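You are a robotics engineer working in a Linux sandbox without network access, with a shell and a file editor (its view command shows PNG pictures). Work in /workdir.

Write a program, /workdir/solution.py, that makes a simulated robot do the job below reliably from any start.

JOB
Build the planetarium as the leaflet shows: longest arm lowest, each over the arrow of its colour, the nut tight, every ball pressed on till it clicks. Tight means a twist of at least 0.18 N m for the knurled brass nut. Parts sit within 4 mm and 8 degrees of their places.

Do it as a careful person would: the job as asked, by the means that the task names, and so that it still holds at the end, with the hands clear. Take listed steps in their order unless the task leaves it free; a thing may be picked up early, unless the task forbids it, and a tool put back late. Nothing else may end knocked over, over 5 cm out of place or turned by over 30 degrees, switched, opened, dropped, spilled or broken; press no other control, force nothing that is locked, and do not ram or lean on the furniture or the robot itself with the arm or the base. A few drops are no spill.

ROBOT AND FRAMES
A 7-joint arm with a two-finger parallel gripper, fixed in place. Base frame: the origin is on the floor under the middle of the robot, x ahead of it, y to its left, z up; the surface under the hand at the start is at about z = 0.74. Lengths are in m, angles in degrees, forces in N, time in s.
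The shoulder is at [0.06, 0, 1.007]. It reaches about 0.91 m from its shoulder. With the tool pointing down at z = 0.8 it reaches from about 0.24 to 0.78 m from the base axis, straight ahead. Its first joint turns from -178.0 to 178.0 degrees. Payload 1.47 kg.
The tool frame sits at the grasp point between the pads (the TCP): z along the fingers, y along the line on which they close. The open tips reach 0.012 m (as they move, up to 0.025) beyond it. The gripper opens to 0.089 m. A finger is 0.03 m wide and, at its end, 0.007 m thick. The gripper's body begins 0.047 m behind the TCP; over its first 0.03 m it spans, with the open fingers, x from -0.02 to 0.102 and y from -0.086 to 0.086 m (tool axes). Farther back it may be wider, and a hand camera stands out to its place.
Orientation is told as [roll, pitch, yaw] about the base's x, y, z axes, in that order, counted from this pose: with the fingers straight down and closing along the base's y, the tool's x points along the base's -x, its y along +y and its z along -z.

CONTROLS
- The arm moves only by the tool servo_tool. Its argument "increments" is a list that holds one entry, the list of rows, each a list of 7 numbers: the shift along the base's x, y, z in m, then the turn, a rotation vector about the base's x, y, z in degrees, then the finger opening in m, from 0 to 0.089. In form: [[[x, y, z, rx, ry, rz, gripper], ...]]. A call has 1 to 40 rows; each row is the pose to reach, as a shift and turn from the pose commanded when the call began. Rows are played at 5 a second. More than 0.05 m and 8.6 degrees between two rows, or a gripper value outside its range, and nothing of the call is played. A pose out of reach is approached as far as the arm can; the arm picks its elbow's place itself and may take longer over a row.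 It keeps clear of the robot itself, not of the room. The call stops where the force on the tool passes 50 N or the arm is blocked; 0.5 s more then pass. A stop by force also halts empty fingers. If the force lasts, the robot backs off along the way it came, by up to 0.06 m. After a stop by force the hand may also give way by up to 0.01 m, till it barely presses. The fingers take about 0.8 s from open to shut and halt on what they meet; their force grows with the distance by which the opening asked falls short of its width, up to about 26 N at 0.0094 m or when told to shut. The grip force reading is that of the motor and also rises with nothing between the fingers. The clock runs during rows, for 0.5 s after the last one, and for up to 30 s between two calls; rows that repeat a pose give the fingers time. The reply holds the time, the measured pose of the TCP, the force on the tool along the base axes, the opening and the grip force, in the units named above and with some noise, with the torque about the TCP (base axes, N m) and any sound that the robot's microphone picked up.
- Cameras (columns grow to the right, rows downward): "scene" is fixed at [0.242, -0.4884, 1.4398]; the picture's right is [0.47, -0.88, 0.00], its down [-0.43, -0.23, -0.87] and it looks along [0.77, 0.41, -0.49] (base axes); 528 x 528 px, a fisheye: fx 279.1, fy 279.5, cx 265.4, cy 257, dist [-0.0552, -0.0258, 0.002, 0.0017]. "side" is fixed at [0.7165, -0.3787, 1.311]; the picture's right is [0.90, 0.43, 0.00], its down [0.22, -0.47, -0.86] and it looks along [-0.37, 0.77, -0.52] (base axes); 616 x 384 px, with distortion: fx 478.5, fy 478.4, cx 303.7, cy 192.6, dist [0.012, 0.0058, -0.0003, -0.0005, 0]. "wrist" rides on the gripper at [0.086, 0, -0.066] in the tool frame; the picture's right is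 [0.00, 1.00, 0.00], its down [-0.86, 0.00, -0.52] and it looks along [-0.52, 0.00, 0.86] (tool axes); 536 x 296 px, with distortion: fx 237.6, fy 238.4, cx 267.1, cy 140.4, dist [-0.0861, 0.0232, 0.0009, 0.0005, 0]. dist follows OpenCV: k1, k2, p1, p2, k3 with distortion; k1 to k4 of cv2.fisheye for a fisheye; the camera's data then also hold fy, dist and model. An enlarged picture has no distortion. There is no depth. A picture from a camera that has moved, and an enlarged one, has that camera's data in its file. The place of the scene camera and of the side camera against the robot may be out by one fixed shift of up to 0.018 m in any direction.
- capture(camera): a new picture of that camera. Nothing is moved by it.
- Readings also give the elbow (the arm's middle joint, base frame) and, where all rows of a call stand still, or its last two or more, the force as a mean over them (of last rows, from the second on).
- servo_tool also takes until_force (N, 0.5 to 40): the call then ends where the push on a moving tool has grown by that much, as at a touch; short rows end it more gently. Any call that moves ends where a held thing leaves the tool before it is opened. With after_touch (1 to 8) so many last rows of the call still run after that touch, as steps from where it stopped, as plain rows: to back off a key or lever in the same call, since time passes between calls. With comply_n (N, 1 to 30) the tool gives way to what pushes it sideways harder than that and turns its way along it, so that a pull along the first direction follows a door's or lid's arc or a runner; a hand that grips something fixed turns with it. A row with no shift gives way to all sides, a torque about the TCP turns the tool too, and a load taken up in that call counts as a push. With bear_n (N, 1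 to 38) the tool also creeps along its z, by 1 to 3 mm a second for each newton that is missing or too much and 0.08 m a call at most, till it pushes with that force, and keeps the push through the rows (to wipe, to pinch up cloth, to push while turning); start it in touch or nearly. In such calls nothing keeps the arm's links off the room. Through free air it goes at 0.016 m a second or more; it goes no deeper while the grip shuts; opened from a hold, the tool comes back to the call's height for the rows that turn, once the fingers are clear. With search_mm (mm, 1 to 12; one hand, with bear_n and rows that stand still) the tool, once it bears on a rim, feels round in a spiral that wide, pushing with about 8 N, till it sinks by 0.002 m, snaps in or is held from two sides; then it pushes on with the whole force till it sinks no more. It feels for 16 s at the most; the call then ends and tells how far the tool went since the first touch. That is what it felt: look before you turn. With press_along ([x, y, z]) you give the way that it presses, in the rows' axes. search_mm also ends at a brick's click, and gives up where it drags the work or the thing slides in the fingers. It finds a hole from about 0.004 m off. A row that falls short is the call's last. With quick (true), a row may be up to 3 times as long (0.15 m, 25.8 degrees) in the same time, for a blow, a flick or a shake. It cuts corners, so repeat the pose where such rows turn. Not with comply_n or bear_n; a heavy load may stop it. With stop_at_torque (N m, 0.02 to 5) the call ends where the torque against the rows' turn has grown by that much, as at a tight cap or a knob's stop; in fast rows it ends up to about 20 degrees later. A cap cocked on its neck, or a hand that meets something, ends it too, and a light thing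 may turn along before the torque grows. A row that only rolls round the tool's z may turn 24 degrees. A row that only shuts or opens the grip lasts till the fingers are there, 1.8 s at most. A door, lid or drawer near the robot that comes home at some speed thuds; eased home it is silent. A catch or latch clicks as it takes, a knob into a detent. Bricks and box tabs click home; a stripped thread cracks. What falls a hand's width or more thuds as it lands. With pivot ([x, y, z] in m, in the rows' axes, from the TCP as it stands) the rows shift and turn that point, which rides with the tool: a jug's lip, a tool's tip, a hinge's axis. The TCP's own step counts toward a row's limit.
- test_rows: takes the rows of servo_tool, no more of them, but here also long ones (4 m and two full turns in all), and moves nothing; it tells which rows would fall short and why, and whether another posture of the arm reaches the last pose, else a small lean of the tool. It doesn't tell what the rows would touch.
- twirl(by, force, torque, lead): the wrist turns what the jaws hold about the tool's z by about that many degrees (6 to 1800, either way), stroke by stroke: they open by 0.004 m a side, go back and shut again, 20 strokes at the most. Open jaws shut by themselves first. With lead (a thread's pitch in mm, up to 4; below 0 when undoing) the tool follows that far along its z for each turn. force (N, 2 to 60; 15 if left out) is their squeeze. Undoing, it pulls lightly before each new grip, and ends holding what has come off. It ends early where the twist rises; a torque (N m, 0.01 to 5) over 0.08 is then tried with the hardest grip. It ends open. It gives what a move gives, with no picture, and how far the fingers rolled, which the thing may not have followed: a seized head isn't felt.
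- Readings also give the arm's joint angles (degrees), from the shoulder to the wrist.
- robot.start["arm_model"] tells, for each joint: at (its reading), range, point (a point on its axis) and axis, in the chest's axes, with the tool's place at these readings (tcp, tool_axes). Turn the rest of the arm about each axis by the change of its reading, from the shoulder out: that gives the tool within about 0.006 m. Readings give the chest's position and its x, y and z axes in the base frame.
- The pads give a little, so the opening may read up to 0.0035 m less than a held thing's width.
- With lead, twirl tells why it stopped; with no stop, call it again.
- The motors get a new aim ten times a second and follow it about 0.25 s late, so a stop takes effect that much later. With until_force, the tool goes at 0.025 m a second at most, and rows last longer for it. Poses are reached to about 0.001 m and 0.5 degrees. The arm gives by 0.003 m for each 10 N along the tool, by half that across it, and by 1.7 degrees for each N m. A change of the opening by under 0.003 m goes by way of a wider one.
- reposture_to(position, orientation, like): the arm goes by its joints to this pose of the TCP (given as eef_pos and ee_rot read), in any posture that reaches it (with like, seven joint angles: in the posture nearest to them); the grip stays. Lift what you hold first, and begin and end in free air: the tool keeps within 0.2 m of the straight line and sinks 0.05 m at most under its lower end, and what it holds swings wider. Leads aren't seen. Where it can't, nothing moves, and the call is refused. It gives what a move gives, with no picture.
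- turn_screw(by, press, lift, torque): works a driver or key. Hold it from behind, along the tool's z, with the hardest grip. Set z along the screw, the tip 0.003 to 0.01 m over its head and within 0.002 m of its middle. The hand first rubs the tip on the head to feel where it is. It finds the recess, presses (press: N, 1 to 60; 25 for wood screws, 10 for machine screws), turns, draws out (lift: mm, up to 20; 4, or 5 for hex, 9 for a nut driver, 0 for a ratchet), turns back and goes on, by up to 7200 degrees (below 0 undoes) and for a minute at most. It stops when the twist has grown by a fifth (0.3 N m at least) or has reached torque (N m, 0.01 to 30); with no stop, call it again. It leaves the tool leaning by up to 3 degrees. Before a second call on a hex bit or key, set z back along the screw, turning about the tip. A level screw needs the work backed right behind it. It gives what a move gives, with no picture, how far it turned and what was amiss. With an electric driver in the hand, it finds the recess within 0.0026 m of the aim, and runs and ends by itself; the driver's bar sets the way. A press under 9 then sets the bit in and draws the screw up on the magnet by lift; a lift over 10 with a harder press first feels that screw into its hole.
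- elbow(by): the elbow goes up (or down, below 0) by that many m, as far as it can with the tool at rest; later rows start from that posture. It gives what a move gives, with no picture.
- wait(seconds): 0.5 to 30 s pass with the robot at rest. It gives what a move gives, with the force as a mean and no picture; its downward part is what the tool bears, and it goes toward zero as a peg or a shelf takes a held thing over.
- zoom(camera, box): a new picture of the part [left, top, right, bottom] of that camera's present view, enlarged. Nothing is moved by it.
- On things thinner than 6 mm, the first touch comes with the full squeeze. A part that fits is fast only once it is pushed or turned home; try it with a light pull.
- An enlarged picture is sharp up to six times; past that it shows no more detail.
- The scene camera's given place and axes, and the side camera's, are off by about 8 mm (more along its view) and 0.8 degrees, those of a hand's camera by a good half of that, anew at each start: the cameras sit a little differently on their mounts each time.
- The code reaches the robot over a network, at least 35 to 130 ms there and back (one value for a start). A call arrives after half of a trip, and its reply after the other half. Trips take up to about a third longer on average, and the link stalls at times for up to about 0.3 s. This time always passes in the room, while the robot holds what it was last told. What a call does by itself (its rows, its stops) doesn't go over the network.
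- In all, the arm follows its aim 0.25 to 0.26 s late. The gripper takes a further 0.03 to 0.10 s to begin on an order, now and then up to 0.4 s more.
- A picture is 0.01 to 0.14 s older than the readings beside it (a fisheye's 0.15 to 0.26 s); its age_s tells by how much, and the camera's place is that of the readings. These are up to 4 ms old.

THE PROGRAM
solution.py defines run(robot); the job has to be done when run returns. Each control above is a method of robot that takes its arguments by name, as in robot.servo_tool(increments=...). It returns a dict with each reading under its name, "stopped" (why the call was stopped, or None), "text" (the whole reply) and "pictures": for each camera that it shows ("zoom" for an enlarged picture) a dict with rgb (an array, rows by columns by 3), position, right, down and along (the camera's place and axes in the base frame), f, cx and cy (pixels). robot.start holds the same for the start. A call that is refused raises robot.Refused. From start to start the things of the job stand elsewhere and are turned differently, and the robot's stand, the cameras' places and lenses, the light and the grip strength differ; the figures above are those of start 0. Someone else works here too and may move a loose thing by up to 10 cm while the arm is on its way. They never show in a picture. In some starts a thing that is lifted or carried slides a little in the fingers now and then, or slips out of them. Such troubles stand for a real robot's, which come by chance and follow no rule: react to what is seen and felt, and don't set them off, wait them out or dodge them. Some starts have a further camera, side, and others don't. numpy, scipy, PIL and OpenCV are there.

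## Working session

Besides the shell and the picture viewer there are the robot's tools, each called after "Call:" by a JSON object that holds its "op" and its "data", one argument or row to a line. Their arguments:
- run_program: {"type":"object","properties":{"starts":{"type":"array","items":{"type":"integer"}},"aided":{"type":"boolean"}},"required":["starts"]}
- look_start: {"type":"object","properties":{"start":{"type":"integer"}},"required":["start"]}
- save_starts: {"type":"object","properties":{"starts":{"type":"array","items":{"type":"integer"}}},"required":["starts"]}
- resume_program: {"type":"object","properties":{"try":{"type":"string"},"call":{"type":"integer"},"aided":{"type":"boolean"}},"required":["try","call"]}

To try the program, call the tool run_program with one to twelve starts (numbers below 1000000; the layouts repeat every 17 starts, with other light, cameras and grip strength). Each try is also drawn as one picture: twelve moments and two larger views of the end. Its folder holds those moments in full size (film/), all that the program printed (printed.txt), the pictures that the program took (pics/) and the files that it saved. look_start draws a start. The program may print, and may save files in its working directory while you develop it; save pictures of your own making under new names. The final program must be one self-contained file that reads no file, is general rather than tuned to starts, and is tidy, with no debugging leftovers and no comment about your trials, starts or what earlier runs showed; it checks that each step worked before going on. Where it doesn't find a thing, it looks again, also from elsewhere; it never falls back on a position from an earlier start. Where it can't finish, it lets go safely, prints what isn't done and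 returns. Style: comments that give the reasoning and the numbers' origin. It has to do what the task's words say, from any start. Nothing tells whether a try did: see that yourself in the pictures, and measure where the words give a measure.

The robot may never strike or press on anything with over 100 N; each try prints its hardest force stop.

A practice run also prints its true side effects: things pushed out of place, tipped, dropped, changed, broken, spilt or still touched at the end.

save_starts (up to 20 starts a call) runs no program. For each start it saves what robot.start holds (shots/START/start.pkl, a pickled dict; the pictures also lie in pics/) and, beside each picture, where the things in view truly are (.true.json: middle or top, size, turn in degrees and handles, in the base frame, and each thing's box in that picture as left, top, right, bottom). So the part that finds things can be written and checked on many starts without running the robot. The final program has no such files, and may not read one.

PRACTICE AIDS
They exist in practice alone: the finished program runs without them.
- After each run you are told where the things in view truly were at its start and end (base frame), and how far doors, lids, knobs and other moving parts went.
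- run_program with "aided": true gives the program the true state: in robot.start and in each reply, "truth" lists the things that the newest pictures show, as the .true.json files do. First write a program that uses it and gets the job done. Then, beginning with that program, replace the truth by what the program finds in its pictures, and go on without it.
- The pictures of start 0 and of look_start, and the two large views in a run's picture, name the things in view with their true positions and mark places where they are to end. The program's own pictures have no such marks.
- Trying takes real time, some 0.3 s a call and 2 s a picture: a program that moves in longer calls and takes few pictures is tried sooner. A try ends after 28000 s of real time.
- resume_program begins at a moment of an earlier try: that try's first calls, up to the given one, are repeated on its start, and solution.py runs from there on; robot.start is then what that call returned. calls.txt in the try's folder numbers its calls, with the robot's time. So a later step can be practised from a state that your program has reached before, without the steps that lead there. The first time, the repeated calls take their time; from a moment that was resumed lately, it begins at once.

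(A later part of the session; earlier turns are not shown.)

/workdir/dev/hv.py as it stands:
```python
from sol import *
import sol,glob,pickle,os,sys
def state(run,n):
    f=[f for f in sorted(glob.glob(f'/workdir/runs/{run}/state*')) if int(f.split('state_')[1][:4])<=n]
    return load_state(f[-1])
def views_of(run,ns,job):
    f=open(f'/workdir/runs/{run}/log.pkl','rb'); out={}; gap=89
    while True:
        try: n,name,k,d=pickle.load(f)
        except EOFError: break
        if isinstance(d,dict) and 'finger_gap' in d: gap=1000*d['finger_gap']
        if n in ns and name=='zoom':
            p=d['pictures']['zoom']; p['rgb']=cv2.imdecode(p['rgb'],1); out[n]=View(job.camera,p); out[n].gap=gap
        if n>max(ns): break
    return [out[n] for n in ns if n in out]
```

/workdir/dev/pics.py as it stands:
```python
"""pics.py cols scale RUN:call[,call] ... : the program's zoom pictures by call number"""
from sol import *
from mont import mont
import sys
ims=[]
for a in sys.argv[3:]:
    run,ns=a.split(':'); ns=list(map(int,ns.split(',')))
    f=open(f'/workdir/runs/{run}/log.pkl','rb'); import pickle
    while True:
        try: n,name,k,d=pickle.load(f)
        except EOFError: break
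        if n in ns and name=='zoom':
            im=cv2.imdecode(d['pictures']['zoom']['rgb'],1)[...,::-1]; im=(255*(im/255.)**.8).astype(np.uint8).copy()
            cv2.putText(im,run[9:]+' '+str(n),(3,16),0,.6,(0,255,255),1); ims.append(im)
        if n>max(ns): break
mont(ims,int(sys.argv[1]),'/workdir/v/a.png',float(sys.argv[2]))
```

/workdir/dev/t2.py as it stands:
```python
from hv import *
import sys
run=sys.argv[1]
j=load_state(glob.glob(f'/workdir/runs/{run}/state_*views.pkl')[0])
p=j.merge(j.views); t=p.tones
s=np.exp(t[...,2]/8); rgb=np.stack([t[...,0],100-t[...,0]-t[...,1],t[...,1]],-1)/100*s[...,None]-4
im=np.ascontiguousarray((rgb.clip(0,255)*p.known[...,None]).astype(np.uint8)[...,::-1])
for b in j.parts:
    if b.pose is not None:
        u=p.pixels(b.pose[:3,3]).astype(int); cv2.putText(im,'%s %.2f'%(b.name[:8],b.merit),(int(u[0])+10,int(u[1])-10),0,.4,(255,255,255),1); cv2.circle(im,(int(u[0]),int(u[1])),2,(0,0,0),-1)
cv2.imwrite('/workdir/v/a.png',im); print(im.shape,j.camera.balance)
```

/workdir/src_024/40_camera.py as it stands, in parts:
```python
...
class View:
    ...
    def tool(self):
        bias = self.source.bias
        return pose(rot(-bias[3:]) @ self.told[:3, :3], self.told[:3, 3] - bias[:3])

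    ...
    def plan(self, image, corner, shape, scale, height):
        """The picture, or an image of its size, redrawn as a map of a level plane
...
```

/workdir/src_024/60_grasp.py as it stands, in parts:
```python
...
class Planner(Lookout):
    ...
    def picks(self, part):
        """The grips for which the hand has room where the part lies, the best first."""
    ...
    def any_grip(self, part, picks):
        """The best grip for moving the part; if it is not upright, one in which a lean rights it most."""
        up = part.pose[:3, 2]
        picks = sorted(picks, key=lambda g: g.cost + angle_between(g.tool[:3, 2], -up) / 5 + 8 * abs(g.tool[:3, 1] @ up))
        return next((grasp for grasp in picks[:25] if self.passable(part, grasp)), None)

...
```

```bash
cd /workdir; cat dev/lg.sh; grep -n "TROUBLE" runs/024_start113/out.txt | head -20; ls runs/024_start113/ | head -50; grep -n "found\|lead" runs/024_start113/out.txt | head -50
```

```text
#!/bin/bash
# lg.sh RUN FROM TO [maxlines]
awk -v a=$2 -v b=$3 '{n=substr($1,2)+0; if(substr($1,1,1)!="[" || (n>=a && n<=b)) print}' /workdir/runs/$1/out.txt | grep -v -e ' cand ' -e reposture -e 'at grasp' -e 'fingers rolled' | sed 's/; the commanded pose.*//; s/the force on the tool changed by as much as was asked/force/; s/<servo_tool> //; s/  */ /g; s/\[ /[/g; s/ \]/]/g' | cut -c1-${5:-200} | head -${4:-60}
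633:[560 1045s] TROUBLE sun the fingers met something on the way down
645:[575 1069s] TROUBLE sun there is no room for the fingers round it
664:[602 1138s] TROUBLE sun the fingers met something on the way down
676:[618 1164s] TROUBLE sun there is no room for the fingers round it
692:[640 1215s] TROUBLE sun the fingers met something on the way down
704:[655 1240s] TROUBLE sun there is no room for the fingers round it
720:[676 1290s] TROUBLE sun the fingers met something on the way down
732:[691 1315s] TROUBLE sun there is no room for the fingers round it
751:[719 1375s] TROUBLE sun the fingers met something on the way down
763:[734 1400s] TROUBLE sun there is no room for the fingers round it
782:[762 1478s] TROUBLE sun the fingers met something on the way down
794:[778 1505s] TROUBLE sun there is no room for the fingers round it
calls.txt
film
film.png
log.pkl
out.txt
pics
printed.txt
solution.py
state_0093_views.pkl
state_0097_cleared.pkl
state_0097_survey.pkl
state_0112_held_blue_arm.pkl
state_0125_blue_arm.pkl
state_0139_held_teal_arm.pkl
state_0149_teal_arm.pkl
state_0161_held_yellow_arm.pkl
state_0174_yellow_arm.pkl
state_0185_held_orange_arm.pkl
state_0202_orange_arm.pkl
state_0218_held_red_arm.pkl
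state_0234_red_arm.pkl
state_0248_held_green_arm.pkl
state_0264_green_arm.pkl
state_0472_held_white_arm.pkl
state_0484_white_arm.pkl
state_0498_held_brown_arm.pkl
state_0509_brown_arm.pkl
state_0521_held_nut.pkl
state_0540_nut.pkl
state_0561_trouble_sun.pkl
state_0576_trouble_sun.pkl
state_0603_trouble_sun.pkl
state_0619_trouble_sun.pkl
state_0641_trouble_sun.pkl
state_0656_trouble_sun.pkl
state_0677_trouble_sun.pkl
state_0692_trouble_sun.pkl
state_0720_trouble_sun.pkl
state_0735_trouble_sun.pkl
state_0763_trouble_sun.pkl
state_0779_trouble_sun.pkl
77:[93 90s] found teal arm [644.    92.62 740.43] 100.02 0.87
78:[93 90s] found yellow arm [548.98  82.99 746.25] 89.83 0.65
79:[93 90s] found orange arm [286.31 -82.15 740.49] 99.37 0.77
80:[93 90s] found red arm [250.79 256.79 740.16] -96.3 0.65
81:[93 90s] found green arm [616.69 301.75 740.33] 122.82 0.85
82:[93 90s] found brown arm [496.99 409.69 740.3 ] 33.6 0.66
83:[93 90s] found ring [ 456.47 -468.68  756.66] -0.0 0.9
84:[93 90s] found sun [ 357.05 -154.98  764.49] -0.0 0.86
85:[93 90s] lead brown arm 0.22 [224.64   8.95 740.19]
86:[93 90s] found teal planet [ 332.59 -479.97  760.98] 0.0 0.94
87:[93 90s] found blue planet [ 535.18 -541.93  754.45] -0.0 0.92
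88:[93 90s] found yellow planet [ 265.24 -200.06  757.94] -0.0 0.8
89:[93 90s] found red planet [ 604.28 -404.45  750.79] 0.0 0.93
90:[93 90s] found green planet [ 247.04 -499.25  752.99] 0.0 0.87
91:[93 90s] found nut [359.56 -13.96 740.69] -0.0 0.76
92:[93 90s] found brown planet [ 501.64 -397.36  756.07] 0.0 0.85
108:[93 90s] found blue arm [408.93 225.66 746.2 ] -56.25 0.46
109:[93 90s] found white arm [768.23  77.53 740.32] -175.16 0.3
110:[93 90s] lead white arm 0.22 [225.19 211.43 740.23]
111:[93 90s] lead white arm 0.22 [693.04  69.53 740.33]
112:[93 90s] found orange planet [ 315.74 -553.48  760.58] -0.0 0.41
113:[93 90s] lead orange planet 0.25 [ 560.5  -894.08  760.82]
114:[93 90s] found moon [394.71 294.09 754.37] 0.0 0.46
115:[93 90s] lead moon 0.39 [683.97  68.47 748.33]
116:[93 90s] lead moon 0.36 [ 323.96 -845.31  748.31]
117:[93 90s] lead moon 0.33 [441.64 302.87 754.28]
198:[152 220s] found white planet [407.86 283.14 758.3 ] -0.0 0.54
534:[456 698s] found white arm [395.53 294.65 746.06] 10.04 0.8
```

```bash
cd /workdir/dev; python3 t2.py 024_start113; cat maps.py
```

```text
(1253, 761, 3) [1.03 0.99 0.99]
from sol import *
import glob
def fresh(sc):
    sc.__class__=Job
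    sc.arms={c:Arm(c) for c in ARMS}; sc.balls={c:Ball(c) for c in RADIUS}; sc.nut,sc.ring=Nut(),Ring()
    sc.parts = [*sc.arms.values(), sc.nut, *sc.balls.values(), sc.ring]
    sc.room.things = {thing.name: thing for thing in [sc.chart, sc.post] + sc.parts}; sc.room.trays=[]; sc.cloths,sc.bumps=Heap(1),Heap(0); sc.room.things.update(cloths=sc.cloths,bumps=sc.bumps)
    return sc
def scene_of(s):
    import re,os
    f=sorted(glob.glob(f'/workdir/runs/*_start{s}/state*views*'))[-1]; sc=fresh(load_state(f)); out=open(os.path.dirname(f)+'/out.txt').read()
    w=re.search(r'\] wood \[(.*)\]',out)
    if w: sc.camera.balance=sc.camera.balance/(shares(WOOD)/shares(np.array(w.group(1).split(),float)))*shares(WOOD)/shares((43.2,23.1))
    return sc
def mapped(s):
    sc=scene_of(s); sc.sweep=lambda *a,**k:sc.views; _DEV['replay']=True; sc.map_table(); del sc.sweep; return sc
from sol import _DEV
def rgb_of(m):
    t=m.tones; tot=np.exp(t[...,2]/8)/100
    return np.clip(np.dstack([t[...,1]*tot,(100-t[...,0]-t[...,1])*tot,t[...,0]*tot]),0,255).astype(np.uint8)
```

View /workdir/v/a.png

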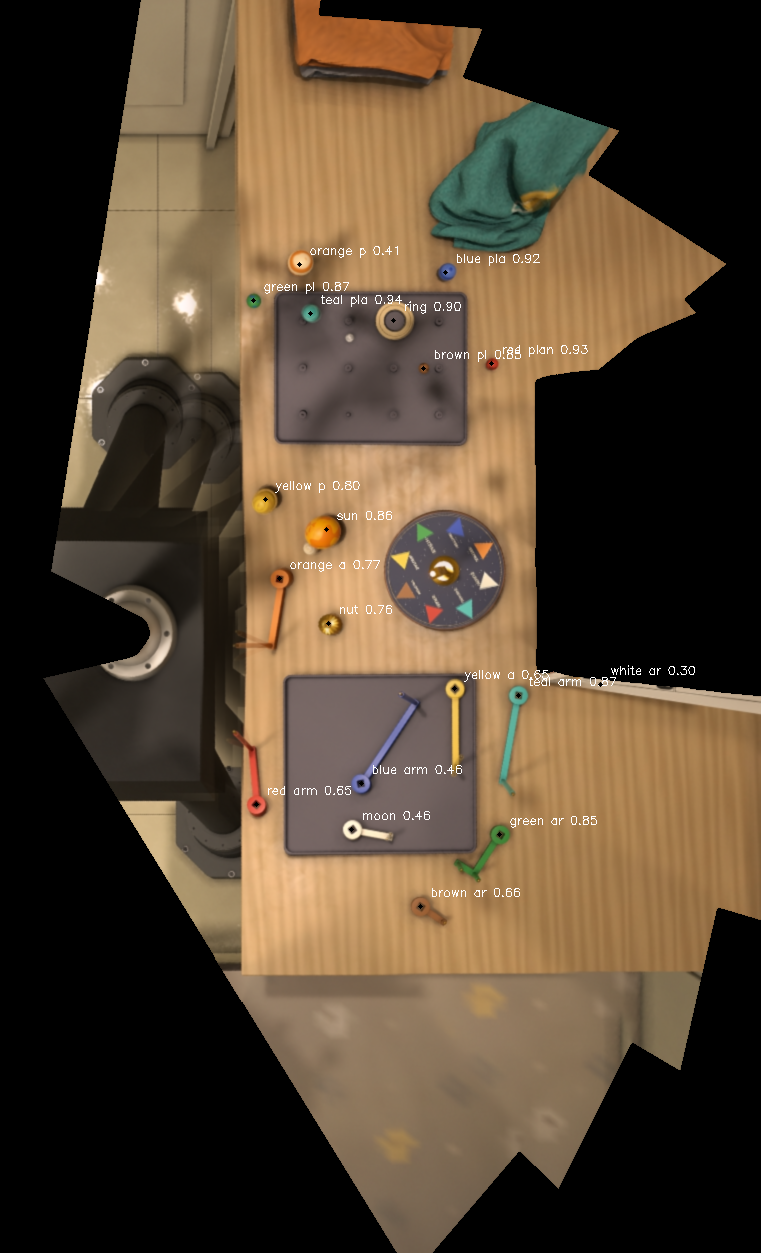

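```bash
cd /workdir; dev/lg.sh 024_start113 540 620 60; echo; dev/lg.sh 024_start113 264 460 70 150
```

```text
[543 1006s] review ['orange planet']
[544 1006s] confirm sun 1.0 [356.66 -154.79 763.58] [-0.39 0.19 -0.91] [-0. -0. -0.]
[547 1011s] orient sun 0.95 spare -5.03 tilt 44.07 54.86 evidence 5.6
[550 1016s] orient sun 0.88 spare -4.92 tilt 45.51 55.49 evidence 11.11
[553 1026s] orient sun 0.79 spare -4.81 tilt 44.07 54.86 evidence 11.38
[553 1026s] plan sun True 0.33 0.33 48 62.0 42 [0. 0. 12.92] lean 20.0
[557 1040s] confirm sun 0.98 [356.71 -154.71 763.45] [0.48 0.03 0.5] [-0.01 0.01 0.]
[557 1040s] confirm sun 0.79 [356.39 -154.82 762.95] [-0.32 -0.11 -0.49] [0.02 0.05 0.]
[559 1044s] stopped in row 5: force
[559 1044s] lower [0.55 0.14 6.71] [-0.5 -0.6 1.3]
[560 1045s] TROUBLE sun the fingers met something on the way down
[564 1051s] review ['orange planet']
[565 1051s] confirm sun 1.0 [356.42 -154.82 763.4] [0.03 0. 0.45] [-0. 0. 0.]
[568 1057s] orient sun 0.98 spare -4.58 tilt 48.01 39.64 evidence 2.69
[572 1065s] orient sun 0.97 spare -4.63 tilt 42.59 54.22 evidence 7.56
[575 1069s] orient sun 0.95 spare -4.66 tilt 42.59 54.22 evidence 14.14
[575 1069s] TROUBLE sun there is no room for the fingers round it
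[579 1080s] review ['orange planet']
[580 1080s] confirm sun 0.91 [355.86 -154.77 762.87] [-0.34 -0.01 -0.23] [0. -0. -0.]
[583 1084s] orient sun 0.96 spare -4.74 tilt 115.4 123.93 evidence 3.61
[586 1095s] orient sun 0.73 spare -4.7 tilt 46.38 54.34 evidence 4.75
[590 1106s] orient sun 0.83 spare -4.69 tilt 44.96 53.71 evidence 5.26
[594 1117s] orient sun 0.8 spare -4.67 tilt 44.96 53.71 evidence 11.43
[594 1117s] plan sun True 0.33 0.33 48 62.0 42 [0. -0. 12.92] lean 20.0
[598 1132s] confirm sun 0.97 [356.41 -154.52 763.3] [0.29 0.06 0.22] [-0.01 0.01 -0.]
[598 1132s] confirm sun 0.84 [356.23 -154.58 763.1] [-0.18 -0.07 -0.2] [-0.01 0.07 0.]
[601 1137s] stopped in row 5: force
[601 1137s] lower [1.59 -0.36 7.07] [-0.3 -0.2 0.9]
[602 1138s] TROUBLE sun the fingers met something on the way down
[606 1144s] review ['orange planet']
[607 1144s] confirm sun 0.98 [356.58 -154.84 763.5] [0.35 -0.25 0.41] [-0.01 0. 0.]
[611 1151s] orient sun 0.88 spare -4.59 tilt 49.09 23.15 evidence 2.94
[615 1159s] orient sun 0.91 spare -4.63 tilt 46.38 54.34 evidence 7.17
[618 1164s] orient sun 0.92 spare -4.64 tilt 40.11 54.74 evidence 12.86
[618 1164s] TROUBLE sun there is no room for the fingers round it

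[264 406s] check green arm 0.69 [-0.05 -0.02 -0.63] [-0.11 1.08 0.02]
[267 412s] review ['white arm', 'orange planet']
[268 412s] confirm white arm 0.23 [767.86 76.31 740.32] [-0.37 -1.22 -0.] [0. 0. -4.72]
[268 412s] guess white arm [713.43 62.42 747.52] 45.6 score 0.42 share 0.27
[268 412s] guess white arm [745.13 57.55 743.65] 7.64 score 0.42 share 0.53
[268 412s] guess white arm [713.03 62.12 747.39] 44.34 score 0.42 share 0.27
[268 412s] guess white arm [744.46 62.88 785.97] 137.09 score 0.4 share 0.48
[268 412s] guess white arm [755.06 60.99 768.72] 141.65 score 0.37 share 0.53
[268 412s] guess white arm [762.1 53.64 761.14] 142.14 score 0.36 share 0.34
[268 412s] guess white arm [744.84 61.28 755.81] 138.56 score 0.35 share 0.6
[268 412s] guess white arm [694.26 53.65 757.06] 151.21 score 0.34 share 0.24
[268 412s] guess white arm [712.78 53.44 754.68] 141.1 score 0.32 share 0.31
[268 412s] guess white arm [718.77 53.72 761.69] 138.04 score 0.32 share 0.36
[268 412s] untangle white arm 1 0.65
[271 422s] guess white arm [744.7 58.17 740.31] 11.2 score 0.33 share 0.27
[271 422s] guess white arm [758.11 57.28 740.16] 6.87 score 0.32 share 0.16
[271 422s] guess white arm [695.35 71.3 752.48] 81.09 score 0.32 share 0.18
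[271 422s] guess white arm [763.64 58.7 740.96] 13.22 score 0.32 share 0.18
[271 422s] guess white arm [717.96 59.13 740.24] 8.73 score 0.32 share 0.11
[271 422s] guess white arm [714.66 65.98 755.55] 115.67 score 0.28 share 0.15
[271 422s] guess white arm [766.83 67.65 754.96] 105.42 score 0.27 share 0.12
[271 422s] guess white arm [746.81 59.28 756.11] 148.33 score 0.25 share 0.24
[271 422s] guess white arm [694.94 63.43 753.22] 62.75 score 0.24 share 0.21
[271 422s] untangle white arm 2 0.26
[283 435s] guess white arm [774.63 60.79 739.59] 5.42 score 0.41 share 0.43
[283 435s] guess white arm [690.96 67.7 747.73] 46.9 score 0.41 share 0.62
[283 435s] guess white arm [755.98 63.96 742.51] 2.69 score 0.37 share 0.33
[283 435s] guess white arm [760.42 63.78 766.48] 173.48 score 0.35 share 0.35
[283 435s] guess white arm [759.94 69.69 761.24] 115.27 score 0.35 share 0.53
[283 435s] guess white arm [737.22 71.12 770.82] 109.72 score 0.32 share 0.62
[286 447s] chart 1.0 [533.44 -95.53 740.25] [0.09 -0.54 0.] [-0. -0. -0.08]
[286 447s] review ['white arm', 'orange planet']
[286 447s] guess white arm [691.06 65.46 749.93] 18.58 score 0.4 share 0.36
[286 447s] guess white arm [706.76 69.35 754.41] 100.42 score 0.36 share 0.29
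[286 447s] guess white arm [754.76 68.24 759.47] 122.1 score 0.32 share 0.31
[286 447s] guess white arm [743.33 65.12 754.36] 140.71 score 0.32 share 0.29
[286 447s] guess white arm [751.67 72.01 767.4] 114.11 score 0.32 share 0.3
[286 447s] guess white arm [711.99 58.41 755.31] 151.38 score 0.31 share 0.34
[286 447s] untangle white arm 1 0.41
[289 456s] guess white arm [802. 67.46 754.5] 104.82 score 0.36 share 0.18
[289 456s] guess white arm [731.94 60.93 741.17] 15.17 score 0.32 share 0.11
[289 456s] guess white arm [768.5 55.51 739.71] 6.71 score 0.32 share 0.13
[289 456s] guess white arm [692.51 58.79 740.25] 13.91 score 0.31 share 0.19
[289 456s] guess white arm [845.22 64.15 760.87] 148.53 score 0.31 share 0.2
[289 456s] guess white arm [706.47 68.99 755.1] 100.97 score 0.29 share 0.14
[289 456s] guess white arm [764.31 67.19 754.64] 106.48 score 0.28 share 0.13
[289 456s] guess white arm [755.33 69.05 752.67] 97.17 score 0.27 share 0.2
[289 456s] untangle white arm 2 0.19
[292 465s] review ['white arm', 'orange planet']
[292 465s] guess white arm [190.05 387.1 744.94] 22.97 score 0.22 share 0.22
[292 465s] guess white arm [211.38 474.61 739.05] 2.35 score 0.21 share 0.25
[292 465s] guess white arm [207.6 415.41 748.15] 16.51 score 0.21 share 0.25
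[292 465s] guess white arm [205.62 434.05 740.23] 10.48 score 0.2 share 0.25
[292 465s] guess white arm [193.55 385.33 755.35] 122.57 score 0.18 share 0.24
[292 465s] guess white arm [212.45 422.7 755.24] 122.91 score 0.18 share 0.29
[292 465s] guess white arm [212.74 475.77 762.91] 160.4 score 0.17 share 0.46
[292 465s] guess white arm [187.07 380.93 757.17] 115.95 score 0.17 share 0.26
[292 465s] guess white arm [197.38 398.14 755.26] 120.39 score 0.16 share 0.24
[292 465s] guess white arm [208.87 415.18 756.31] 141.58 score 0.16 share 0.25
[292 465s] untangle white arm 1 0.22
[295 475s] review ['white arm', 'orange planet']
[295 475s] guess white arm [737.99 41.57 743.22] 6.29 score 0.36 share 0.43
[295 475s] guess white arm [739.38 41.48 755.09] 149.71 score 0.33 share 0.45
[295 475s] guess white arm [739.35 45.16 756.22] 134.88 score 0.33 share 0.49
[295 475s] guess white arm [742.49 61.88 754.67] 138.76 score 0.31 share 0.19
[295 475s] guess white arm [741.25 62.85 755.28] 132.16 score 0.31 share 0.31
[295 475s] guess white arm [716.78 56.95 754.8] 152.26 score 0.3 share 0.27
[295 475s] guess white arm [719.14 56.53 758.18] 154.99 score 0.3 share 0.31
[295 475s] guess white arm [691.73 56.1 753.85] 159.9 score 0.28 share 0.26
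[295 475s] guess white arm [704.8 59.91 747.05] 49.42 score 0.28 share 0.33
```

```bash
cd /workdir; grep -n "cand \(moon\|white\)" runs/024_start113/out.txt | head -20; cat src/47_tumble.py; cat dev/t3.py
```

```text
42:[93 90s]    cand white arm [693.04  69.53 740.33] 0.38 0.25 0.83
43:[93 90s]    cand white arm [225.19 211.43 740.23] 0.39 0.24 0.39
44:[93 90s]    cand white arm [768.23  77.53 740.32] 0.54 0.24 0.75
45:[93 90s]    cand white arm [ -32.22 -203.64  740.23] 0.12 0.24 0.37
58:[93 90s]    cand white planet [686.12  61.39 752.37] 0.44 0.4 1
59:[93 90s]    cand white planet [222.17  51.32 752.32] 0.19 0.4 1
63:[93 90s]    cand moon [394.71 294.09 754.37] 0.6 0.5 1
64:[93 90s]    cand moon [683.97  68.47 748.33] 0.52 0.5 1
65:[93 90s]    cand moon [441.64 302.87 754.28] 0.47 0.41 1
66:[93 90s]    cand moon [ 323.96 -845.31  748.31] 0.52 0.41 1
94:[93 90s]    cand white arm [693.04  69.53 740.33] 0.38 0.25 0.83
95:[93 90s]    cand white arm [225.19 211.43 740.23] 0.39 0.24 0.39
96:[93 90s]    cand white arm [768.23  77.53 740.32] 0.54 0.24 0.75
97:[93 90s]    cand white arm [ -32.22 -203.64  740.23] 0.12 0.24 0.37
98:[93 90s]    cand white planet [686.12  61.39 752.37] 0.44 0.4 1
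99:[93 90s]    cand white planet [222.17  51.32 752.32] 0.19 0.4 1
100:[93 90s]    cand moon [394.71 294.09 754.37] 0.6 0.5 1
101:[93 90s]    cand moon [683.97  68.47 748.33] 0.52 0.5 1
102:[93 90s]    cand moon [441.64 302.87 754.28] 0.47 0.41 1
103:[93 90s]    cand moon [ 323.96 -845.31  748.31] 0.52 0.41 1


# ------------------------------------------------------------------ parts in any attitude

class Tint:
    """Where views show a part's hue, apart from the things that are known, and which poses explain that."""

    def __init__(self, part, views, others, room):
        self.part, self.room, self.images = part, room, {}
        points, self.normals = part.skin()
        self.middle = np.array([part.length / 2, 0, part.top[1] / 3])
        self.points = points - self.middle
        for view in views:
            zoom = view.f / norm(view.on_plane(np.array([view.width, view.height]) / 2, room.table) - view.eye[:3, 3])
            free = view.depths(others, 1) > 1e3
            tones = tone(cv2.blur(view.rgb, (2, 2)), view.source.balance)
            like = np.float32(np.minimum(1, 1.4 * likeness(tones, part.hue, 1.2)) * free)
            if isinstance(part, Ring):      # it has the wood's hue, but is lighter
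                like *= np.clip(tones[..., 2] - cv2.GaussianBlur(tones[..., 2], (0, 0), 20 * zoom), 0, 1)
            # What has the hue all round, like a cloth, counts for nothing.
            like = (like - 0.25 - 0.75 * cv2.GaussianBlur(like, (0, 0), (12 + part.top[0] / 2) * zoom)) * free
            self.images[view] = [cv2.GaussianBlur(like, (0, 0), blur * zoom) for blur in (2.5, 0.8)]

    def score(self, turns, places, fine):
        """The tint summed over the area that the part covers in the views, up to about 0.6, for poses given
        by its turn and the place of its middle. It can't be in the ground, and mostly lies on it."""
        count = 300 if fine else 70
        points = self.points[:count] @ turns.transpose(0, 2, 1) + places[:, None]
        total, shown = np.zeros(len(places)), np.zeros(len(places))
        for view, images in self.images.items():
            near = view.inside(view.pixels(places), -20)
            pixels = view.pixels(points[near])
            facing = (unit(view.eye[:3, 3] - places[near])[:, None] @ turns[near])[:, 0] @ self.normals[:count].T
            inside = view.inside(pixels)
            total[near] += 4 * (sample(images[fine], pixels) * np.maximum(facing, 0) * inside).mean(1)
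            shown[near] += inside.mean(1)
        over = (points[:, ::3, 2] - self.room.ground(points[:, ::3])).min(1)
        return total / np.maximum(shown, 1) - np.maximum(0.0006 * over, -0.01 * (over + 2))

    def guesses(self, count):
        """The likeliest poses, all different, with their scores."""
        part, room, spots = self.part, self.room, []
        for view, (coarse, _) in self.images.items():
            places = view.on_plane(np.argwhere(coarse > 0.05)[:, ::-1], room.table)
            order = np.argsort(-coarse[coarse > 0.05])
            order = order[np.unique((places[order] / 4.5).round(), axis=0, return_index=True)[1]]
            spots += [(value, view, place) for value, place in zip(coarse[coarse > 0.05][order], places[order])]
        yaws = np.arange(0, 360, 6 if isinstance(part, Arm) else 20 if isinstance(part, Nut) else 360)
        attitudes, found = part.attitudes(), []
        turns = np.vstack([rot(yaws[:, None] * Z) @ attitude for attitude in attitudes])
        heights = np.repeat([part.height(R) + R[2] @ self.middle for R in attitudes], len(yaws))
        for _, view, place in sorted(spots, key=lambda spot: -spot[0])[:160]:
            ray = (view.eye[:3, 3] - place) / (view.eye[2, 3] - room.table)
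            # Near the model it may hang on a beam.
            for extra in (0, 18, 40, 65, 90) if norm(place - room.chart.pose[:3, 3]) < 150 else (4,):
                places = place + (heights + extra)[:, None] * ray
                found.append((self.score(turns, places, False), turns, places))
        if not found:
            return []
        scores, turns, places = map(np.concatenate, zip(*found))
        marks = np.array([0 * Z, *getattr(part, "pins", {}).values()]) - self.middle
        marks, found = marks @ turns.transpose(0, 2, 1) + places[:, None], []
        for _ in range(count):
            best = scores.argmax()
            found.append(self.refine(turns[best], places[best]))
            scores[norm(marks - marks[best]).max(1) < 8 + part.length / 5] = -np.inf
        return sorted(found, key=lambda entry: -entry[0])

    def refine(self, turn, place):
        """A random search round a pose, ever narrower."""
        random = np.random.default_rng(0)
        for spread in 0.82 ** np.arange(14):
            steps = random.normal(size=(120, 6)) * spread * (random.random((120, 6)) < 0.5)
            steps[0] = 0
            turns, places = turn @ rot(12 * steps[:, 3:]), place + 6 * steps[:, :3]
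            scores = self.score(turns, places, int(spread < 0.5))
            turn, place = turns[scores.argmax()], places[scores.argmax()]
        return scores.max(), pose(turn, place - turn @ self.middle)
from hv import *
import re
from multiprocessing import Pool
def one(f):
    run=f.split('/')[3]; j=load_state(f); L=open(f'/workdir/runs/{run}/out.txt').read()
    sol.log=lambda *a:None
    p=j.merge(j.views); out=run[9:]+' '
    for name in ('white arm','white planet','moon','orange planet','blue arm'):
        b=j.room.things[name]
        m=[x for x in re.findall(r'confirm %s ([\d.]+) \[([^\]]*)\]'%name,L) if float(x[0])>.7]
        if not m and run.endswith('113') and name=='moon': pl=p.places((350,338),750)
        elif not m: out+='|'+' '*27; continue
        else: pl=np.array(m[0][1].split(),float)
        v=p.witnesses(pl)[0]; pl=v.on_plane(v.pixels(pl+b.top[1]*Z),p.height)
        pts=pl+(circle(10,n=12) if 'arm' in name else np.vstack([circle(r*b.top[0],n=8) for r in (.3,.6)]))
        t=sample(p.tones,p.pixels(pts)); md=np.median(t,0)
        out+='| %.1f %.1f %3.0f lk %.2f m %.2f '%(md[0],md[1],np.exp(md[2]/8)/3,likeness(t,b.hue,1.1).mean(),b.merit if b.pose is not None and norm((b.pose[:3,3]-pl)[:2])<15 else 0)
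    return out
for r in Pool(2).map(one,sorted(glob.glob('/workdir/runs/02[34]_*/state_*views.pkl'))): print(r)
```

```bash
cd /workdir; for r in runs/02[234]_start*; do echo -n "$r: "; awk '{n=substr($1,2)+0} /found/ && !seen[$4 $5]++ {print}' $r/out.txt | grep -E "found (moon|white)" | awk '{printf "%s %s %s(%s) | ", $1,$4,$5,$NF}'; echo; done
```

```text
runs/022_start36: [72 white arm(0.68) | [72 white planet(0.74) | [72 moon [467.97(0.64) | 
runs/022_start44: [73 white arm(0.81) | [73 moon [353.81(0.51) | [73 white planet(0.34) | 
runs/022_start45: [82 white arm(0.75) | [82 moon [(0.63) | [82 white planet(0.32) | 
runs/022_start49: [76 white arm(0.7) | [76 white planet(0.75) | [76 moon [(0.57) | 
runs/022_start60: [81 white arm(0.65) | [81 white planet(0.62) | [81 moon [(0.64) | 
runs/022_start81: [72 white arm(0.59) | [72 white planet(0.78) | [72 moon [394.02(0.66) | 
runs/023_start100: [76 white arm(0.73) | [76 white planet(0.64) | [76 moon [(0.57) | 
runs/023_start101: [76 white arm(0.61) | [76 white planet(0.87) | [76 moon [(0.53) | 
runs/023_start102: [72 white arm(0.53) | [72 moon [474.36(0.61) | [72 white planet(0.4) | 
runs/023_start103: [89 white arm(0.75) | [89 white planet(0.69) | [89 moon [568.1(0.68) | 
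runs/023_start104: [78 white arm(0.61) | [78 white planet(0.83) | [78 moon [166.17(0.61) | [643 moon [470.72(0.68) | [658 moon [488.49(0.46) | [726 moon [381.88(0.6) | 
runs/023_start105: [89 white arm(0.71) | [89 white planet(0.77) | [89 moon [(0.67) | 
runs/023_start106: [72 white arm(0.55) | [72 white planet(0.86) | [72 moon [493.45(0.65) | 
runs/023_start107: [76 white arm(0.57) | [76 white planet(0.73) | [76 moon [501.38(0.49) | 
runs/023_start108: [76 white arm(0.28) | [76 white planet(0.32) | [76 moon [(0.38) | 
runs/023_start109: [82 white arm(0.69) | [82 white planet(0.42) | [82 moon [(0.46) | [587 moon [410.34(0.49) | [590 moon [412.57(0.62) | 
runs/023_start110: [88 white arm(0.73) | [88 moon [626.35(0.69) | [88 white planet(0.58) | 
runs/023_start111: [76 white arm(0.71) | [76 white planet(0.62) | [76 moon [(0.48) | [747 moon [480.09(0.61) | 
runs/024_start103: [89 white arm(0.73) | [89 white planet(0.75) | [89 moon [568.27(0.6) | 
runs/024_start108: [76 white arm(0.78) | [76 white planet(0.78) | [76 moon [564.88(0.52) | 
runs/024_start112: [72 white arm(0.79) | [72 moon [354.4(0.54) | [72 white planet(0.3) | 
runs/024_start113: [93 white arm(0.3) | [93 moon [394.71(0.46) | [152 white planet(0.54) | 
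runs/024_start114: [76 white arm(0.7) | [76 white planet(0.64) | [76 moon [468.06(0.53) | 
runs/024_start115: [72 white arm(0.66) | [72 white planet(0.79) | [72 moon [394.99(0.55) | 
runs/024_start116: [76 white arm(0.67) | [76 moon [567.88(0.64) | [76 white planet(0.56) | 
runs/024_start117: [76 white arm(0.77) | [76 white planet(0.55) | [76 moon [(0.6) | 
runs/024_start118: [77 white arm(0.7) | [77 white planet(0.85) | [77 moon [(0.61) | 
runs/024_start119: [72 white arm(0.77) | [72 white planet(0.58) | [72 moon [474.03(0.64) | 
runs/024_start120: [89 white arm(0.77) | [89 white planet(0.63) | [89 moon [567.74(0.66) | 
runs/024_start121: [72 white arm(0.7) | [72 white planet(0.72) | [72 moon [468.08(0.58) | 
```

```bash
cd /workdir; ls runs/024_start115 | grep state | tail -12; dev/lg.sh 024_start115 326 400 70 170 | grep -v guess; grep -n "found green arm" runs/024_start115/out.txt; cat src/40_camera.py
```

```text
state_0206_held_blue_arm.pkl
state_0218_blue_arm.pkl
state_0229_held_teal_arm.pkl
state_0245_teal_arm.pkl
state_0259_held_yellow_arm.pkl
state_0271_yellow_arm.pkl
state_0284_held_orange_arm.pkl
state_0296_orange_arm.pkl
state_0309_held_red_arm.pkl
state_0325_red_arm.pkl
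state_0446_trouble_green_arm.pkl
state_0545_trouble_green_arm.pkl
[329 656s] review ['orange planet']
[330 656s] confirm green arm 0.62 [782.1 511.77 739.81] [0.32 0.8 -0.64] [0.05 -0.05 -0.56]
[330 656s] untangle green arm 1 0.45
[333 667s] untangle green arm 2 0.36
[336 679s] untangle green arm 3 0.36
[348 694s] found green arm [781.25 511.17 740.32] -167.11 0.73
[351 698s] review ['orange planet']
[352 698s] confirm green arm 0.62 [782.4 511.64 739.75] [1.15 0.46 -0.56] [0.05 -0.05 -0.32]
[352 698s] untangle green arm 1 0
[396 734s] found green arm [781.82 511.26 740.36] -166.58 0.77
[400 743s] review ['orange planet']
58:[72 70s] found green arm [781.77 510.97 740.46] -166.78 0.88
340:[348 694s] found green arm [781.25 511.17 740.32] -167.11 0.73
352:[396 734s] found green arm [781.82 511.26 740.36] -166.58 0.77
380:[490 816s] found green arm [781.27 511.39 740.52] -166.41 0.82

# ------------------------------------------------------------------ the hand camera

class View:
    """An undistorted picture, with the hand's state when it was taken."""

    def __init__(self, camera, picture):
        self.source = camera
        self.rgb = np.ascontiguousarray(picture["rgb"])
        self.height, self.width = self.rgb.shape[:2]
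        self.f, self.centre = picture["f"], np.array([picture["cx"], picture["cy"]])
        axes = rot(rotvec(np.array([picture[k] for k in ("right", "down", "along")]).T))
        self.told = pose(axes, 1000 * np.array(picture["position"])) @ inverse(MOUNT)
        self.gap = camera.hand.gap

    @property
    def tool(self):
        bias = self.source.bias
        return pose(rot(-bias[3:]) @ self.told[:3, :3], self.told[:3, 3] - bias[:3])

    @property
    def eye(self):
        return self.tool @ self.source.mount

    def project(self, points):
        """Pixels of points given in the camera's frame."""
        return self.centre + self.f * points[..., :2] / np.maximum(points[..., 2:], 5)

    def pixels(self, points):
        return self.project(apply(inverse(self.eye), points))

    def inside(self, pixels, margin=0):
        return ((pixels >= margin) & (pixels <= (self.width - 1 - margin, self.height - 1 - margin))).all(-1)

    def on_plane(self, pixels, height):
        eye = self.eye
        rays = np.concatenate([(pixels - self.centre) / self.f, np.ones_like(pixels[..., :1])], -1) @ eye[:3, :3].T
        return eye[:3, 3] + rays * ((height - eye[2, 3]) / np.minimum(rays[..., 2], -0.05))[..., None]

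    def depths(self, things=(), grow=1.5):
        """For each pixel, how near the fingers or any of the things come in front of the camera."""
        seen = inverse(self.eye)
        bodies = [apply(inverse(self.source.mount), corners(*box)) for box in hand_boxes(self.gap)[:6]]
        for thing in things:
            C = seen @ thing.pose if thing.grip is None else inverse(self.source.mount) @ thing.grip
            bodies += [apply(C, solid) for solid in thing.cover(inverse(C)[:3, 3])]
        depth = np.full((self.height, self.width), 1e4, np.float32)
        for body in sorted(bodies, key=lambda b: -b[:, 2].min()):
            near, pixels = body[:, 2].min(), self.project(body)
            if body[:, 2].max() > 10 and (pixels.max(0) > 0).all() and (pixels.min(0) < (self.width, self.height)).all():
                hull = cv2.convexHull(pixels.round().astype(np.int32))
                cv2.fillConvexPoly(depth, hull, float(near))
                width = 2 * grow * self.f / max(body[:, 2].mean(), 60)
                cv2.polylines(depth, [hull], True, float(near), max(1, int(width)))
        return depth

    def outline(self, part, C):
        """Points on the edges that the part shows when its pose in the camera's frame is C,
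        and the outward normal of each in the picture."""
        union = np.zeros((self.height, self.width), np.uint8)
        loops = []
        for solid in part.solids(inverse(C)[:3, 3]):
            if apply(C, solid)[:, 2].min() < 10:
                continue
            pixels = self.project(apply(C, solid))
            hull = cv2.convexHull(pixels.astype(np.float32), returnPoints=False)[:, 0]
            cv2.fillConvexPoly(union, (16 * pixels[hull]).round().astype(np.int32), 1, shift=4)
            loops.append((solid[hull], True))
        points, normals = [np.empty((0, 3))], [np.empty((0, 2))]
        for loop, silhouette in loops + [(mark, False) for mark in part.marks]:
            pixels = self.project(apply(C, loop))
            sides = np.roll(pixels, -1, 0) - pixels
            along = np.concatenate([[0], np.cumsum(norm(sides))])
            at = np.arange(1, min(along[-1], 2e4), 3.)
            side = np.searchsorted(along, at) - 1
            share = ((at - along[side]) / norm(sides[side]))[:, None]
            p = loop[side] * (1 - share) + np.roll(loop, -1, 0)[side] * share
            n = unit(sides[side])[:, ::-1] * (1, -1)
            uv = self.project(apply(C, p))
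            n *= np.sign(((uv - pixels.mean(0)) * n).sum(1))[:, None]
            keep = self.inside(uv, 5)
            if silhouette:
                keep &= sample(union, uv + 2.5 * n, cv2.INTER_NEAREST) == 0
            elif len(loop) < 8:         # corners blur
                keep &= np.minimum(at - along[side], along[side + 1] - at) > 3
            points.append(p[keep])
            normals.append(n[keep])
        return np.vstack(points), np.vstack(normals)

    def nearest_edge(self, pixels, normals, reach):
        """How far along each normal the best edge lies, and its contrast. A change of hue
        counts more than one of brightness, which shadows make too."""
        steps = np.arange(-reach - 2, reach + 2.1, 0.5)
        grid = pixels[:, None] + steps[:, None] * normals[:, None]
        across = normals[:, None, ::-1] * (1, -1)
        image = self.rgb.astype(np.float32)
        profile = sum(sample(image, grid + k * across) for k in (-1, 0, 1)) / 3
        change, level = profile[:, 5:] - profile[:, :-5], (profile[:, 5:] + profile[:, :-5]) / 2
        shade = (change * unit(level + 8)).sum(-1)
        contrast = np.sqrt(6 * (change ** 2).sum(-1) - 5 * shade ** 2 + 1e-9) / np.sqrt(norm(level) + 30)
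        middles = (steps[5:] + steps[:-5]) / 2
        best = (contrast * (1 - 0.3 * (middles / reach) ** 2))[:, 1:-1].argmax(1) + 1
        a, b, c = (contrast[np.arange(len(best)), best + k] for k in (-1, 0, 1))
        offset = middles[best] + 0.25 * np.clip((a - c) / np.minimum(a - 2 * b + c, -1e-6), -2, 2)
        return offset, b * ((b >= a * 0.97) & (b >= c * 0.97))

    def gradients(self, blur):
        """The squares xx, xy and yy of the picture's relative change per pixel, hue counting most."""
        image = cv2.GaussianBlur(np.log(self.rgb + np.float32(8)), (0, 0), blur)
        gy, gx = np.gradient(2.5 * image - 1.5 * image.mean(-1, keepdims=True), axis=(0, 1))
        return np.stack([(gx * gx).mean(-1), (gx * gy).mean(-1), (gy * gy).mean(-1)], -1)

    def plan(self, image, corner, shape, scale, height):
        """The picture, or an image of its size, redrawn as a map of a level plane
        (columns along x, rows along y, scale mm a pixel)."""
        seen = inverse(self.eye)
        K = np.array([[self.f, 0, self.centre[0]], [0, self.f, self.centre[1]], [0, 0, 1]])
        H = K @ np.column_stack([scale * seen[:3, :2], apply(seen, (*corner[:2], height))])
        return cv2.warpPerspective(image, H, shape[::-1], flags=cv2.INTER_LINEAR | cv2.WARP_INVERSE_MAP)


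def sample(image, pixels, how=cv2.INTER_LINEAR):
    """The image's values at any array of pixel positions."""
    flat = np.asarray(pixels, np.float32).reshape(-1, 2)
    grid = np.resize(flat, (len(flat) // 1000 + 1, 1000, 2)) if len(flat) else np.zeros((1, 1, 2), np.float32)
    values = cv2.remap(image, grid, None, how, borderMode=cv2.BORDER_REPLICATE)
    return values.reshape(-1, *image.shape[2:])[:len(flat)].reshape(pixels.shape[:-1] + image.shape[2:])


def edge_strength(gradients, pixels, normals, faint):
    """0 to 1 for how clearly an edge with that normal runs through each pixel."""
    (nx, ny), (xx, xy, yy) = np.moveaxis(normals, -1, 0), np.moveaxis(sample(gradients, pixels), -1, 0)
    across = xx * nx * nx + 2 * xy * nx * ny + yy * ny * ny
    return across / (across + 5 * (xx + yy - across) + faint ** 2)


def snap(part, T, view, reach):
    """The pose, shifted on the level by up to reach mm (an arm's end swings by half that),
    at which the part's outline lies best on the edges in a view."""
    points, normals = view.outline(part, inverse(view.eye) @ T)
    if len(points) < 8:
        return T
    thin = len(points) // 120 + 1
    gradients = view.gradients(max(0.8, 0.7 * view.f / norm(T[:3, 3] - view.eye[:3, 3])))
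    shifts = np.pad(grid(reach, 1.).reshape(-1, 2), ((0, 0), (0, 1)))
    best = (-1, T)
    for turn in np.degrees(np.linspace(-1, 1, 7) * reach / 2 / part.length) if isinstance(part, Arm) else [0]:
        turned = pose(rot(turn * Z) @ T[:3, :3], T[:3, 3])
        pixels = view.pixels(apply(turned, points[::thin]) + shifts[:, None])
        score = edge_strength(gradients, pixels, normals[::thin], 0.03).mean(1) - 0.05 * norm(shifts) / reach
        if score.max() > best[0]:
            best = score.max(), shifted(turned, shifts[score.argmax()])
    return best[1]


def match_edges(part, views, placed, sigma, slack, others=()):
    """Fit a part's edges to pictures. placed(x, view) gives the part's pose in the camera's
    frame for the unknowns x, which are expected within sigma; slack is how many mm the
    edges may be out at first. Returns x and the share of the edges that was found."""
    sigma = np.asarray(sigma, float)
    x = np.zeros(len(sigma))
    depths = [view.depths(others) for view in views]
    share = 0.
    for narrowing in (1, 0.7, 0.45, 0.3, 0.15, 0, 0):
        slopes, misses, weights, scales = [], [], [], []
        for view, depth in zip(views, depths):
            C = placed(x, view)
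            points, normals = view.outline(part, C)
            seen = apply(C, points)
            clear = sample(depth, view.project(seen), cv2.INTER_NEAREST) > seen[:, 2] + 3
            if clear.sum() < 8:
                continue
            points, normals, pixels = points[clear], normals[clear], view.project(seen[clear])
            zoom = view.f / seen[clear, 2].mean()
            reach = max(2.5, part.roughness * zoom, narrowing * slack * zoom)
            offset, contrast = view.nearest_edge(pixels, normals, round(2 * reach) / 2)
            slopes.append(np.column_stack([((view.project(apply(placed(x + 0.01 * e, view), points)) - pixels)
                                            * normals).sum(1) / 0.01 for e in np.eye(len(x))]))
            misses.append(offset)
            weights.append(np.clip(contrast / 1.5 - 0.3, 0, 1))
            scales.append(np.full(len(offset), reach / 4))
        if not slopes:
            return x, 0.
        J, miss, weight, scale = map(np.concatenate, (slopes, misses, weights, scales))
        step = np.zeros(len(x))
        for k in (3, 2, 1.4, 1, 1):
            # Neighbouring points err together: about ten count as one independent reading.
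            w = 0.1 * weight / (scale ** 2 + ((miss - J @ step) / k) ** 2)
            step = np.linalg.solve(J.T @ (w[:, None] * J) + np.diag(sigma ** -2), J.T @ (w * miss) - x / sigma ** 2)
        x = x + step
        share = np.mean((weight > 0.3) & (np.abs(miss - J @ step) < 2 * scale))
    return x, share


def nudged(T, x, axes=np.eye(3)):
    """The pose shifted by x[:3] and turned about its origin by x[3:], both in the given axes."""
    return pose(rot(axes @ x[3:6]) @ T[:3, :3], T[:3, 3] + axes @ x[:3])


def fit(part, T, views, sigma, slack, others=(), axes=np.eye(3)):
    """Refine the pose of a part that stands still while the views are taken."""
    seen = {view: inverse(view.eye) for view in views}
    x, share = match_edges(part, views, lambda x, view: seen[view] @ nudged(T, x, axes), sigma, slack, others)
    return nudged(T, x, axes), share


def fit_in_hand(part, grip, view, sigma, slack, axes):
    """Refine the pose of the held part in the tool frame."""
    seen = inverse(view.source.mount)
    x, share = match_edges(part, [view], lambda x, view: seen @ nudged(grip, x, axes), sigma, slack)
    return nudged(grip, x, axes), share


def directions(spacing, about=Z, within=180):
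    """Evenly spread directions, about spacing degrees apart, in a cone."""
    share = (1 - np.cos(np.radians(within))) / 2
    k = np.arange(int(41253 * share / spacing ** 2)) + 0.5
    z = 1 - 2 * share * k / len(k)
    return (heading(137.508 * k) * np.sqrt(1 - z ** 2)[:, None] + z[:, None] * Z) @ swing(Z, about).T


def stub_evidence(ball, view, centre, ways, others=()):
    """For each way in which a ball's stub might point (in the camera's frame, like the centre):
    the mm of its outline that show as edges in the view, less those that should and don't."""
    zoom = view.f / centre[2]
    gradients = view.gradients(max(0.8, 0.3 * zoom))
    depths, eye = view.depths(others), unit(-centre)
    evidence = []
    for way in np.array_split(ways[:, None], len(ways) // 1500 + 1):
        aside = unit(np.cross(way, eye + 1e-6))
        nearer, facing = np.cross(aside, way), way @ eye
        pieces = []     # points from the centre, their stretch of outline, whether the stub itself shows them
        for radius, out, side in ball.rims:
            n = int(3 * radius + 8)
            cos, sin = heading(np.arange(n) * 360 / n).T[:2, :, None]
            # Of a face that is turned away, the near half of the rim shows, and nothing of the hole.
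            shown = (side * facing > 0.3 * (radius < 3)) | ((sin.T > 0) & (radius > 3))
            pieces.append((out * way + radius * (cos * aside + sin * nearer),
                           (cos * nearer - sin * aside) * 2 * np.pi * radius / n, shown))
        for side in (5, -5):
            points = (ball.depth - np.arange(0.5, 4)[:, None]) * way + side * aside
            pieces.append((points, way + 0 * points, np.ones(points.shape[:2], bool)))
        points, stretch, shown = (np.concatenate(part, 1) for part in zip(*pieces))
        # The ball hides what is behind it, and its own limb proves nothing.
        sight = unit(centre + points)
        off_limb = norm(np.cross(centre, sight)) - ball.radius
        shown &= (off_limb > 0.7) | ((off_limb < -0.7) & ((points * sight).sum(-1) < 0))
        pixels = view.project(centre + points)
        shown &= view.inside(pixels, 2) & (sample(depths, pixels, cv2.INTER_NEAREST) > centre[2] + points[..., 2])
        tangent = (view.project(centre + points + stretch) - pixels) / zoom
        strength = edge_strength(gradients, pixels, unit(tangent)[..., ::-1] * (1, -1), 0.17 / zoom)
        evidence.append((shown * norm(tangent) * (strength - 0.4)).sum(1))
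    return np.concatenate(evidence)


class Camera:
    def __init__(self, hand):
        self.hand = hand
        self.lens = {k: v for k, v in hand.robot.start["pictures"]["wrist"].items() if k != "rgb"}
        self.size = np.array(hand.robot.start["pictures"]["wrist"]["rgb"].shape[1::-1])
        self.mount, self.balance = MOUNT, np.ones(3)
        self.biases, self.bias = [], np.zeros(6)

    def take(self, box=None):
        box = (0, 0, *self.size) if box is None else box
        reply = self.hand.robot.zoom(camera="wrist", box=[int(b) for b in box])
        view = View(self, reply["pictures"]["zoom"])
        # A picture's stated place is finer and fresher than the last move's reading,
        # but lies off it by a constant, which is averaged out here.
        T = self.hand.pose
        self.biases.append([*(view.told - T)[:3, 3], *rotvec(view.told[:3, :3] @ T[:3, :3].T)])
        self.bias = np.median(self.biases, 0)
        return view

    def raw_pixels(self, points, tool):
        """Where points lie in the camera's own, distorted picture."""
        seen = apply(inverse(tool @ self.mount), points)
        flat = np.clip(seen[..., :2] / np.maximum(seen[..., 2:], 5), -1.5, 1.5)
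        r2, lens = (flat ** 2).sum(-1, keepdims=True), self.lens
        flat *= 1 + lens["dist"][0] * r2 + lens["dist"][1] * r2 ** 2
        return flat * lens["f"] + (lens["cx"], lens["cy"])

    def frame(self, points, margin):
        """An enlarged picture that holds the points, with a margin in mm round them."""
        points = np.atleast_2d(points)
        pixels = self.raw_pixels(points, self.hand.pose)
        distance = norm(points - apply(self.hand.pose, self.mount[:3, 3])).min()
        low, high = pixels.min(0), pixels.max(0)
        # Enlarging more than six times shows nothing more.
        half = self.size / 2 * np.clip(((high - low + 2 * margin * self.lens["f"] / distance) / self.size).max(), 1 / 6, 1)
        middle = np.clip((low + high) / 2, half, self.size - half)
        return self.take(np.concatenate([middle - half, middle + half]).round())

    def viewpoint(self, target, distance, yaw, lean, up=10, right=0):
        """The tool pose that has the target so many degrees off the picture's middle."""
        R = pointing_down(yaw, lean)
        ray = self.mount[:3, :3] @ unit(np.array([np.tan(np.radians(right)), -np.tan(np.radians(up)), 1]))
        return pose(R, target - R @ (self.mount[:3, 3] + distance * ray))
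```

```bash
cd /workdir/dev; cat > t4.py <<'EOF'
from hv import *
j=state('024_start115',325)
print(j.hand.chain.shoulder)
a=j.arms['green']; print(a.pose, a.merit)
import time; t=time.time()
P=j.picks(a); print(len(P),time.time()-t)
for g in P[:8]: print(round(g.cost,2),g.width,g.rise,g.tool[:3,3],g.tool[:3,2])
c,g=j.plan(a,P); print(c, g and (g.width,g.tool[:3,3],g.tool[:3,2]))
print(j.any_grip(a,P).width)
EOF
python3 t4.py; python3 pics.py 2 1 024_start115:329,330,333,336
```

```text
[  60.     0.  1006.9]
[[ -0.97   0.23   0.   781.77]
 [ -0.23  -0.97  -0.   510.97]
 [ -0.    -0.     1.   740.46]
 [  0.     0.     0.     1.  ]] 0.8813703289398781
9 0.7035679817199707
2.55 7 42 [716.35 456.73 780.15] [ 0.16  0.52 -0.84]
2.55 7 42 [716.35 456.73 780.15] [ 0.16  0.52 -0.84]
2.67 7 42 [715.82 454.97 778.79] [ 0.19  0.62 -0.77]
2.9 7 42 [711.86 459.5  780.15] [ 0.4   0.37 -0.84]
3.13 7 42 [716.24 456.37 780.69] [ 0.21  0.71 -0.67]
3.41 7 42 [711.86 459.5  780.15] [ 0.4   0.37 -0.84]
3.79 7 42 [710.52 458.24 778.79] [ 0.47  0.44 -0.77]
4.52 7 42 [711.59 459.25 780.69] [ 0.54  0.51 -0.67]
16.897552835174107 (7, array([711.86, 459.5 , 780.15]), array([ 0.4 ,  0.37, -0.84]))
7
```

```bash
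cd /workdir/dev; cat pics.py | head -20; ls -t ../v | head -3
```

```text
"""pics.py cols scale RUN:call[,call] ... : the program's zoom pictures by call number"""
from sol import *
from mont import mont
import sys
ims=[]
for a in sys.argv[3:]:
    run,ns=a.split(':'); ns=list(map(int,ns.split(',')))
    f=open(f'/workdir/runs/{run}/log.pkl','rb'); import pickle
    while True:
        try: n,name,k,d=pickle.load(f)
        except EOFError: break
        if n in ns and name=='zoom':
            im=cv2.imdecode(d['pictures']['zoom']['rgb'],1)[...,::-1]; im=(255*(im/255.)**.8).astype(np.uint8).copy()
            cv2.putText(im,run[9:]+' '+str(n),(3,16),0,.6,(0,255,255),1); ims.append(im)
        if n>max(ns): break
mont(ims,int(sys.argv[1]),'/workdir/v/a.png',float(sys.argv[2]))
a.png
det25.png
det24.png
```

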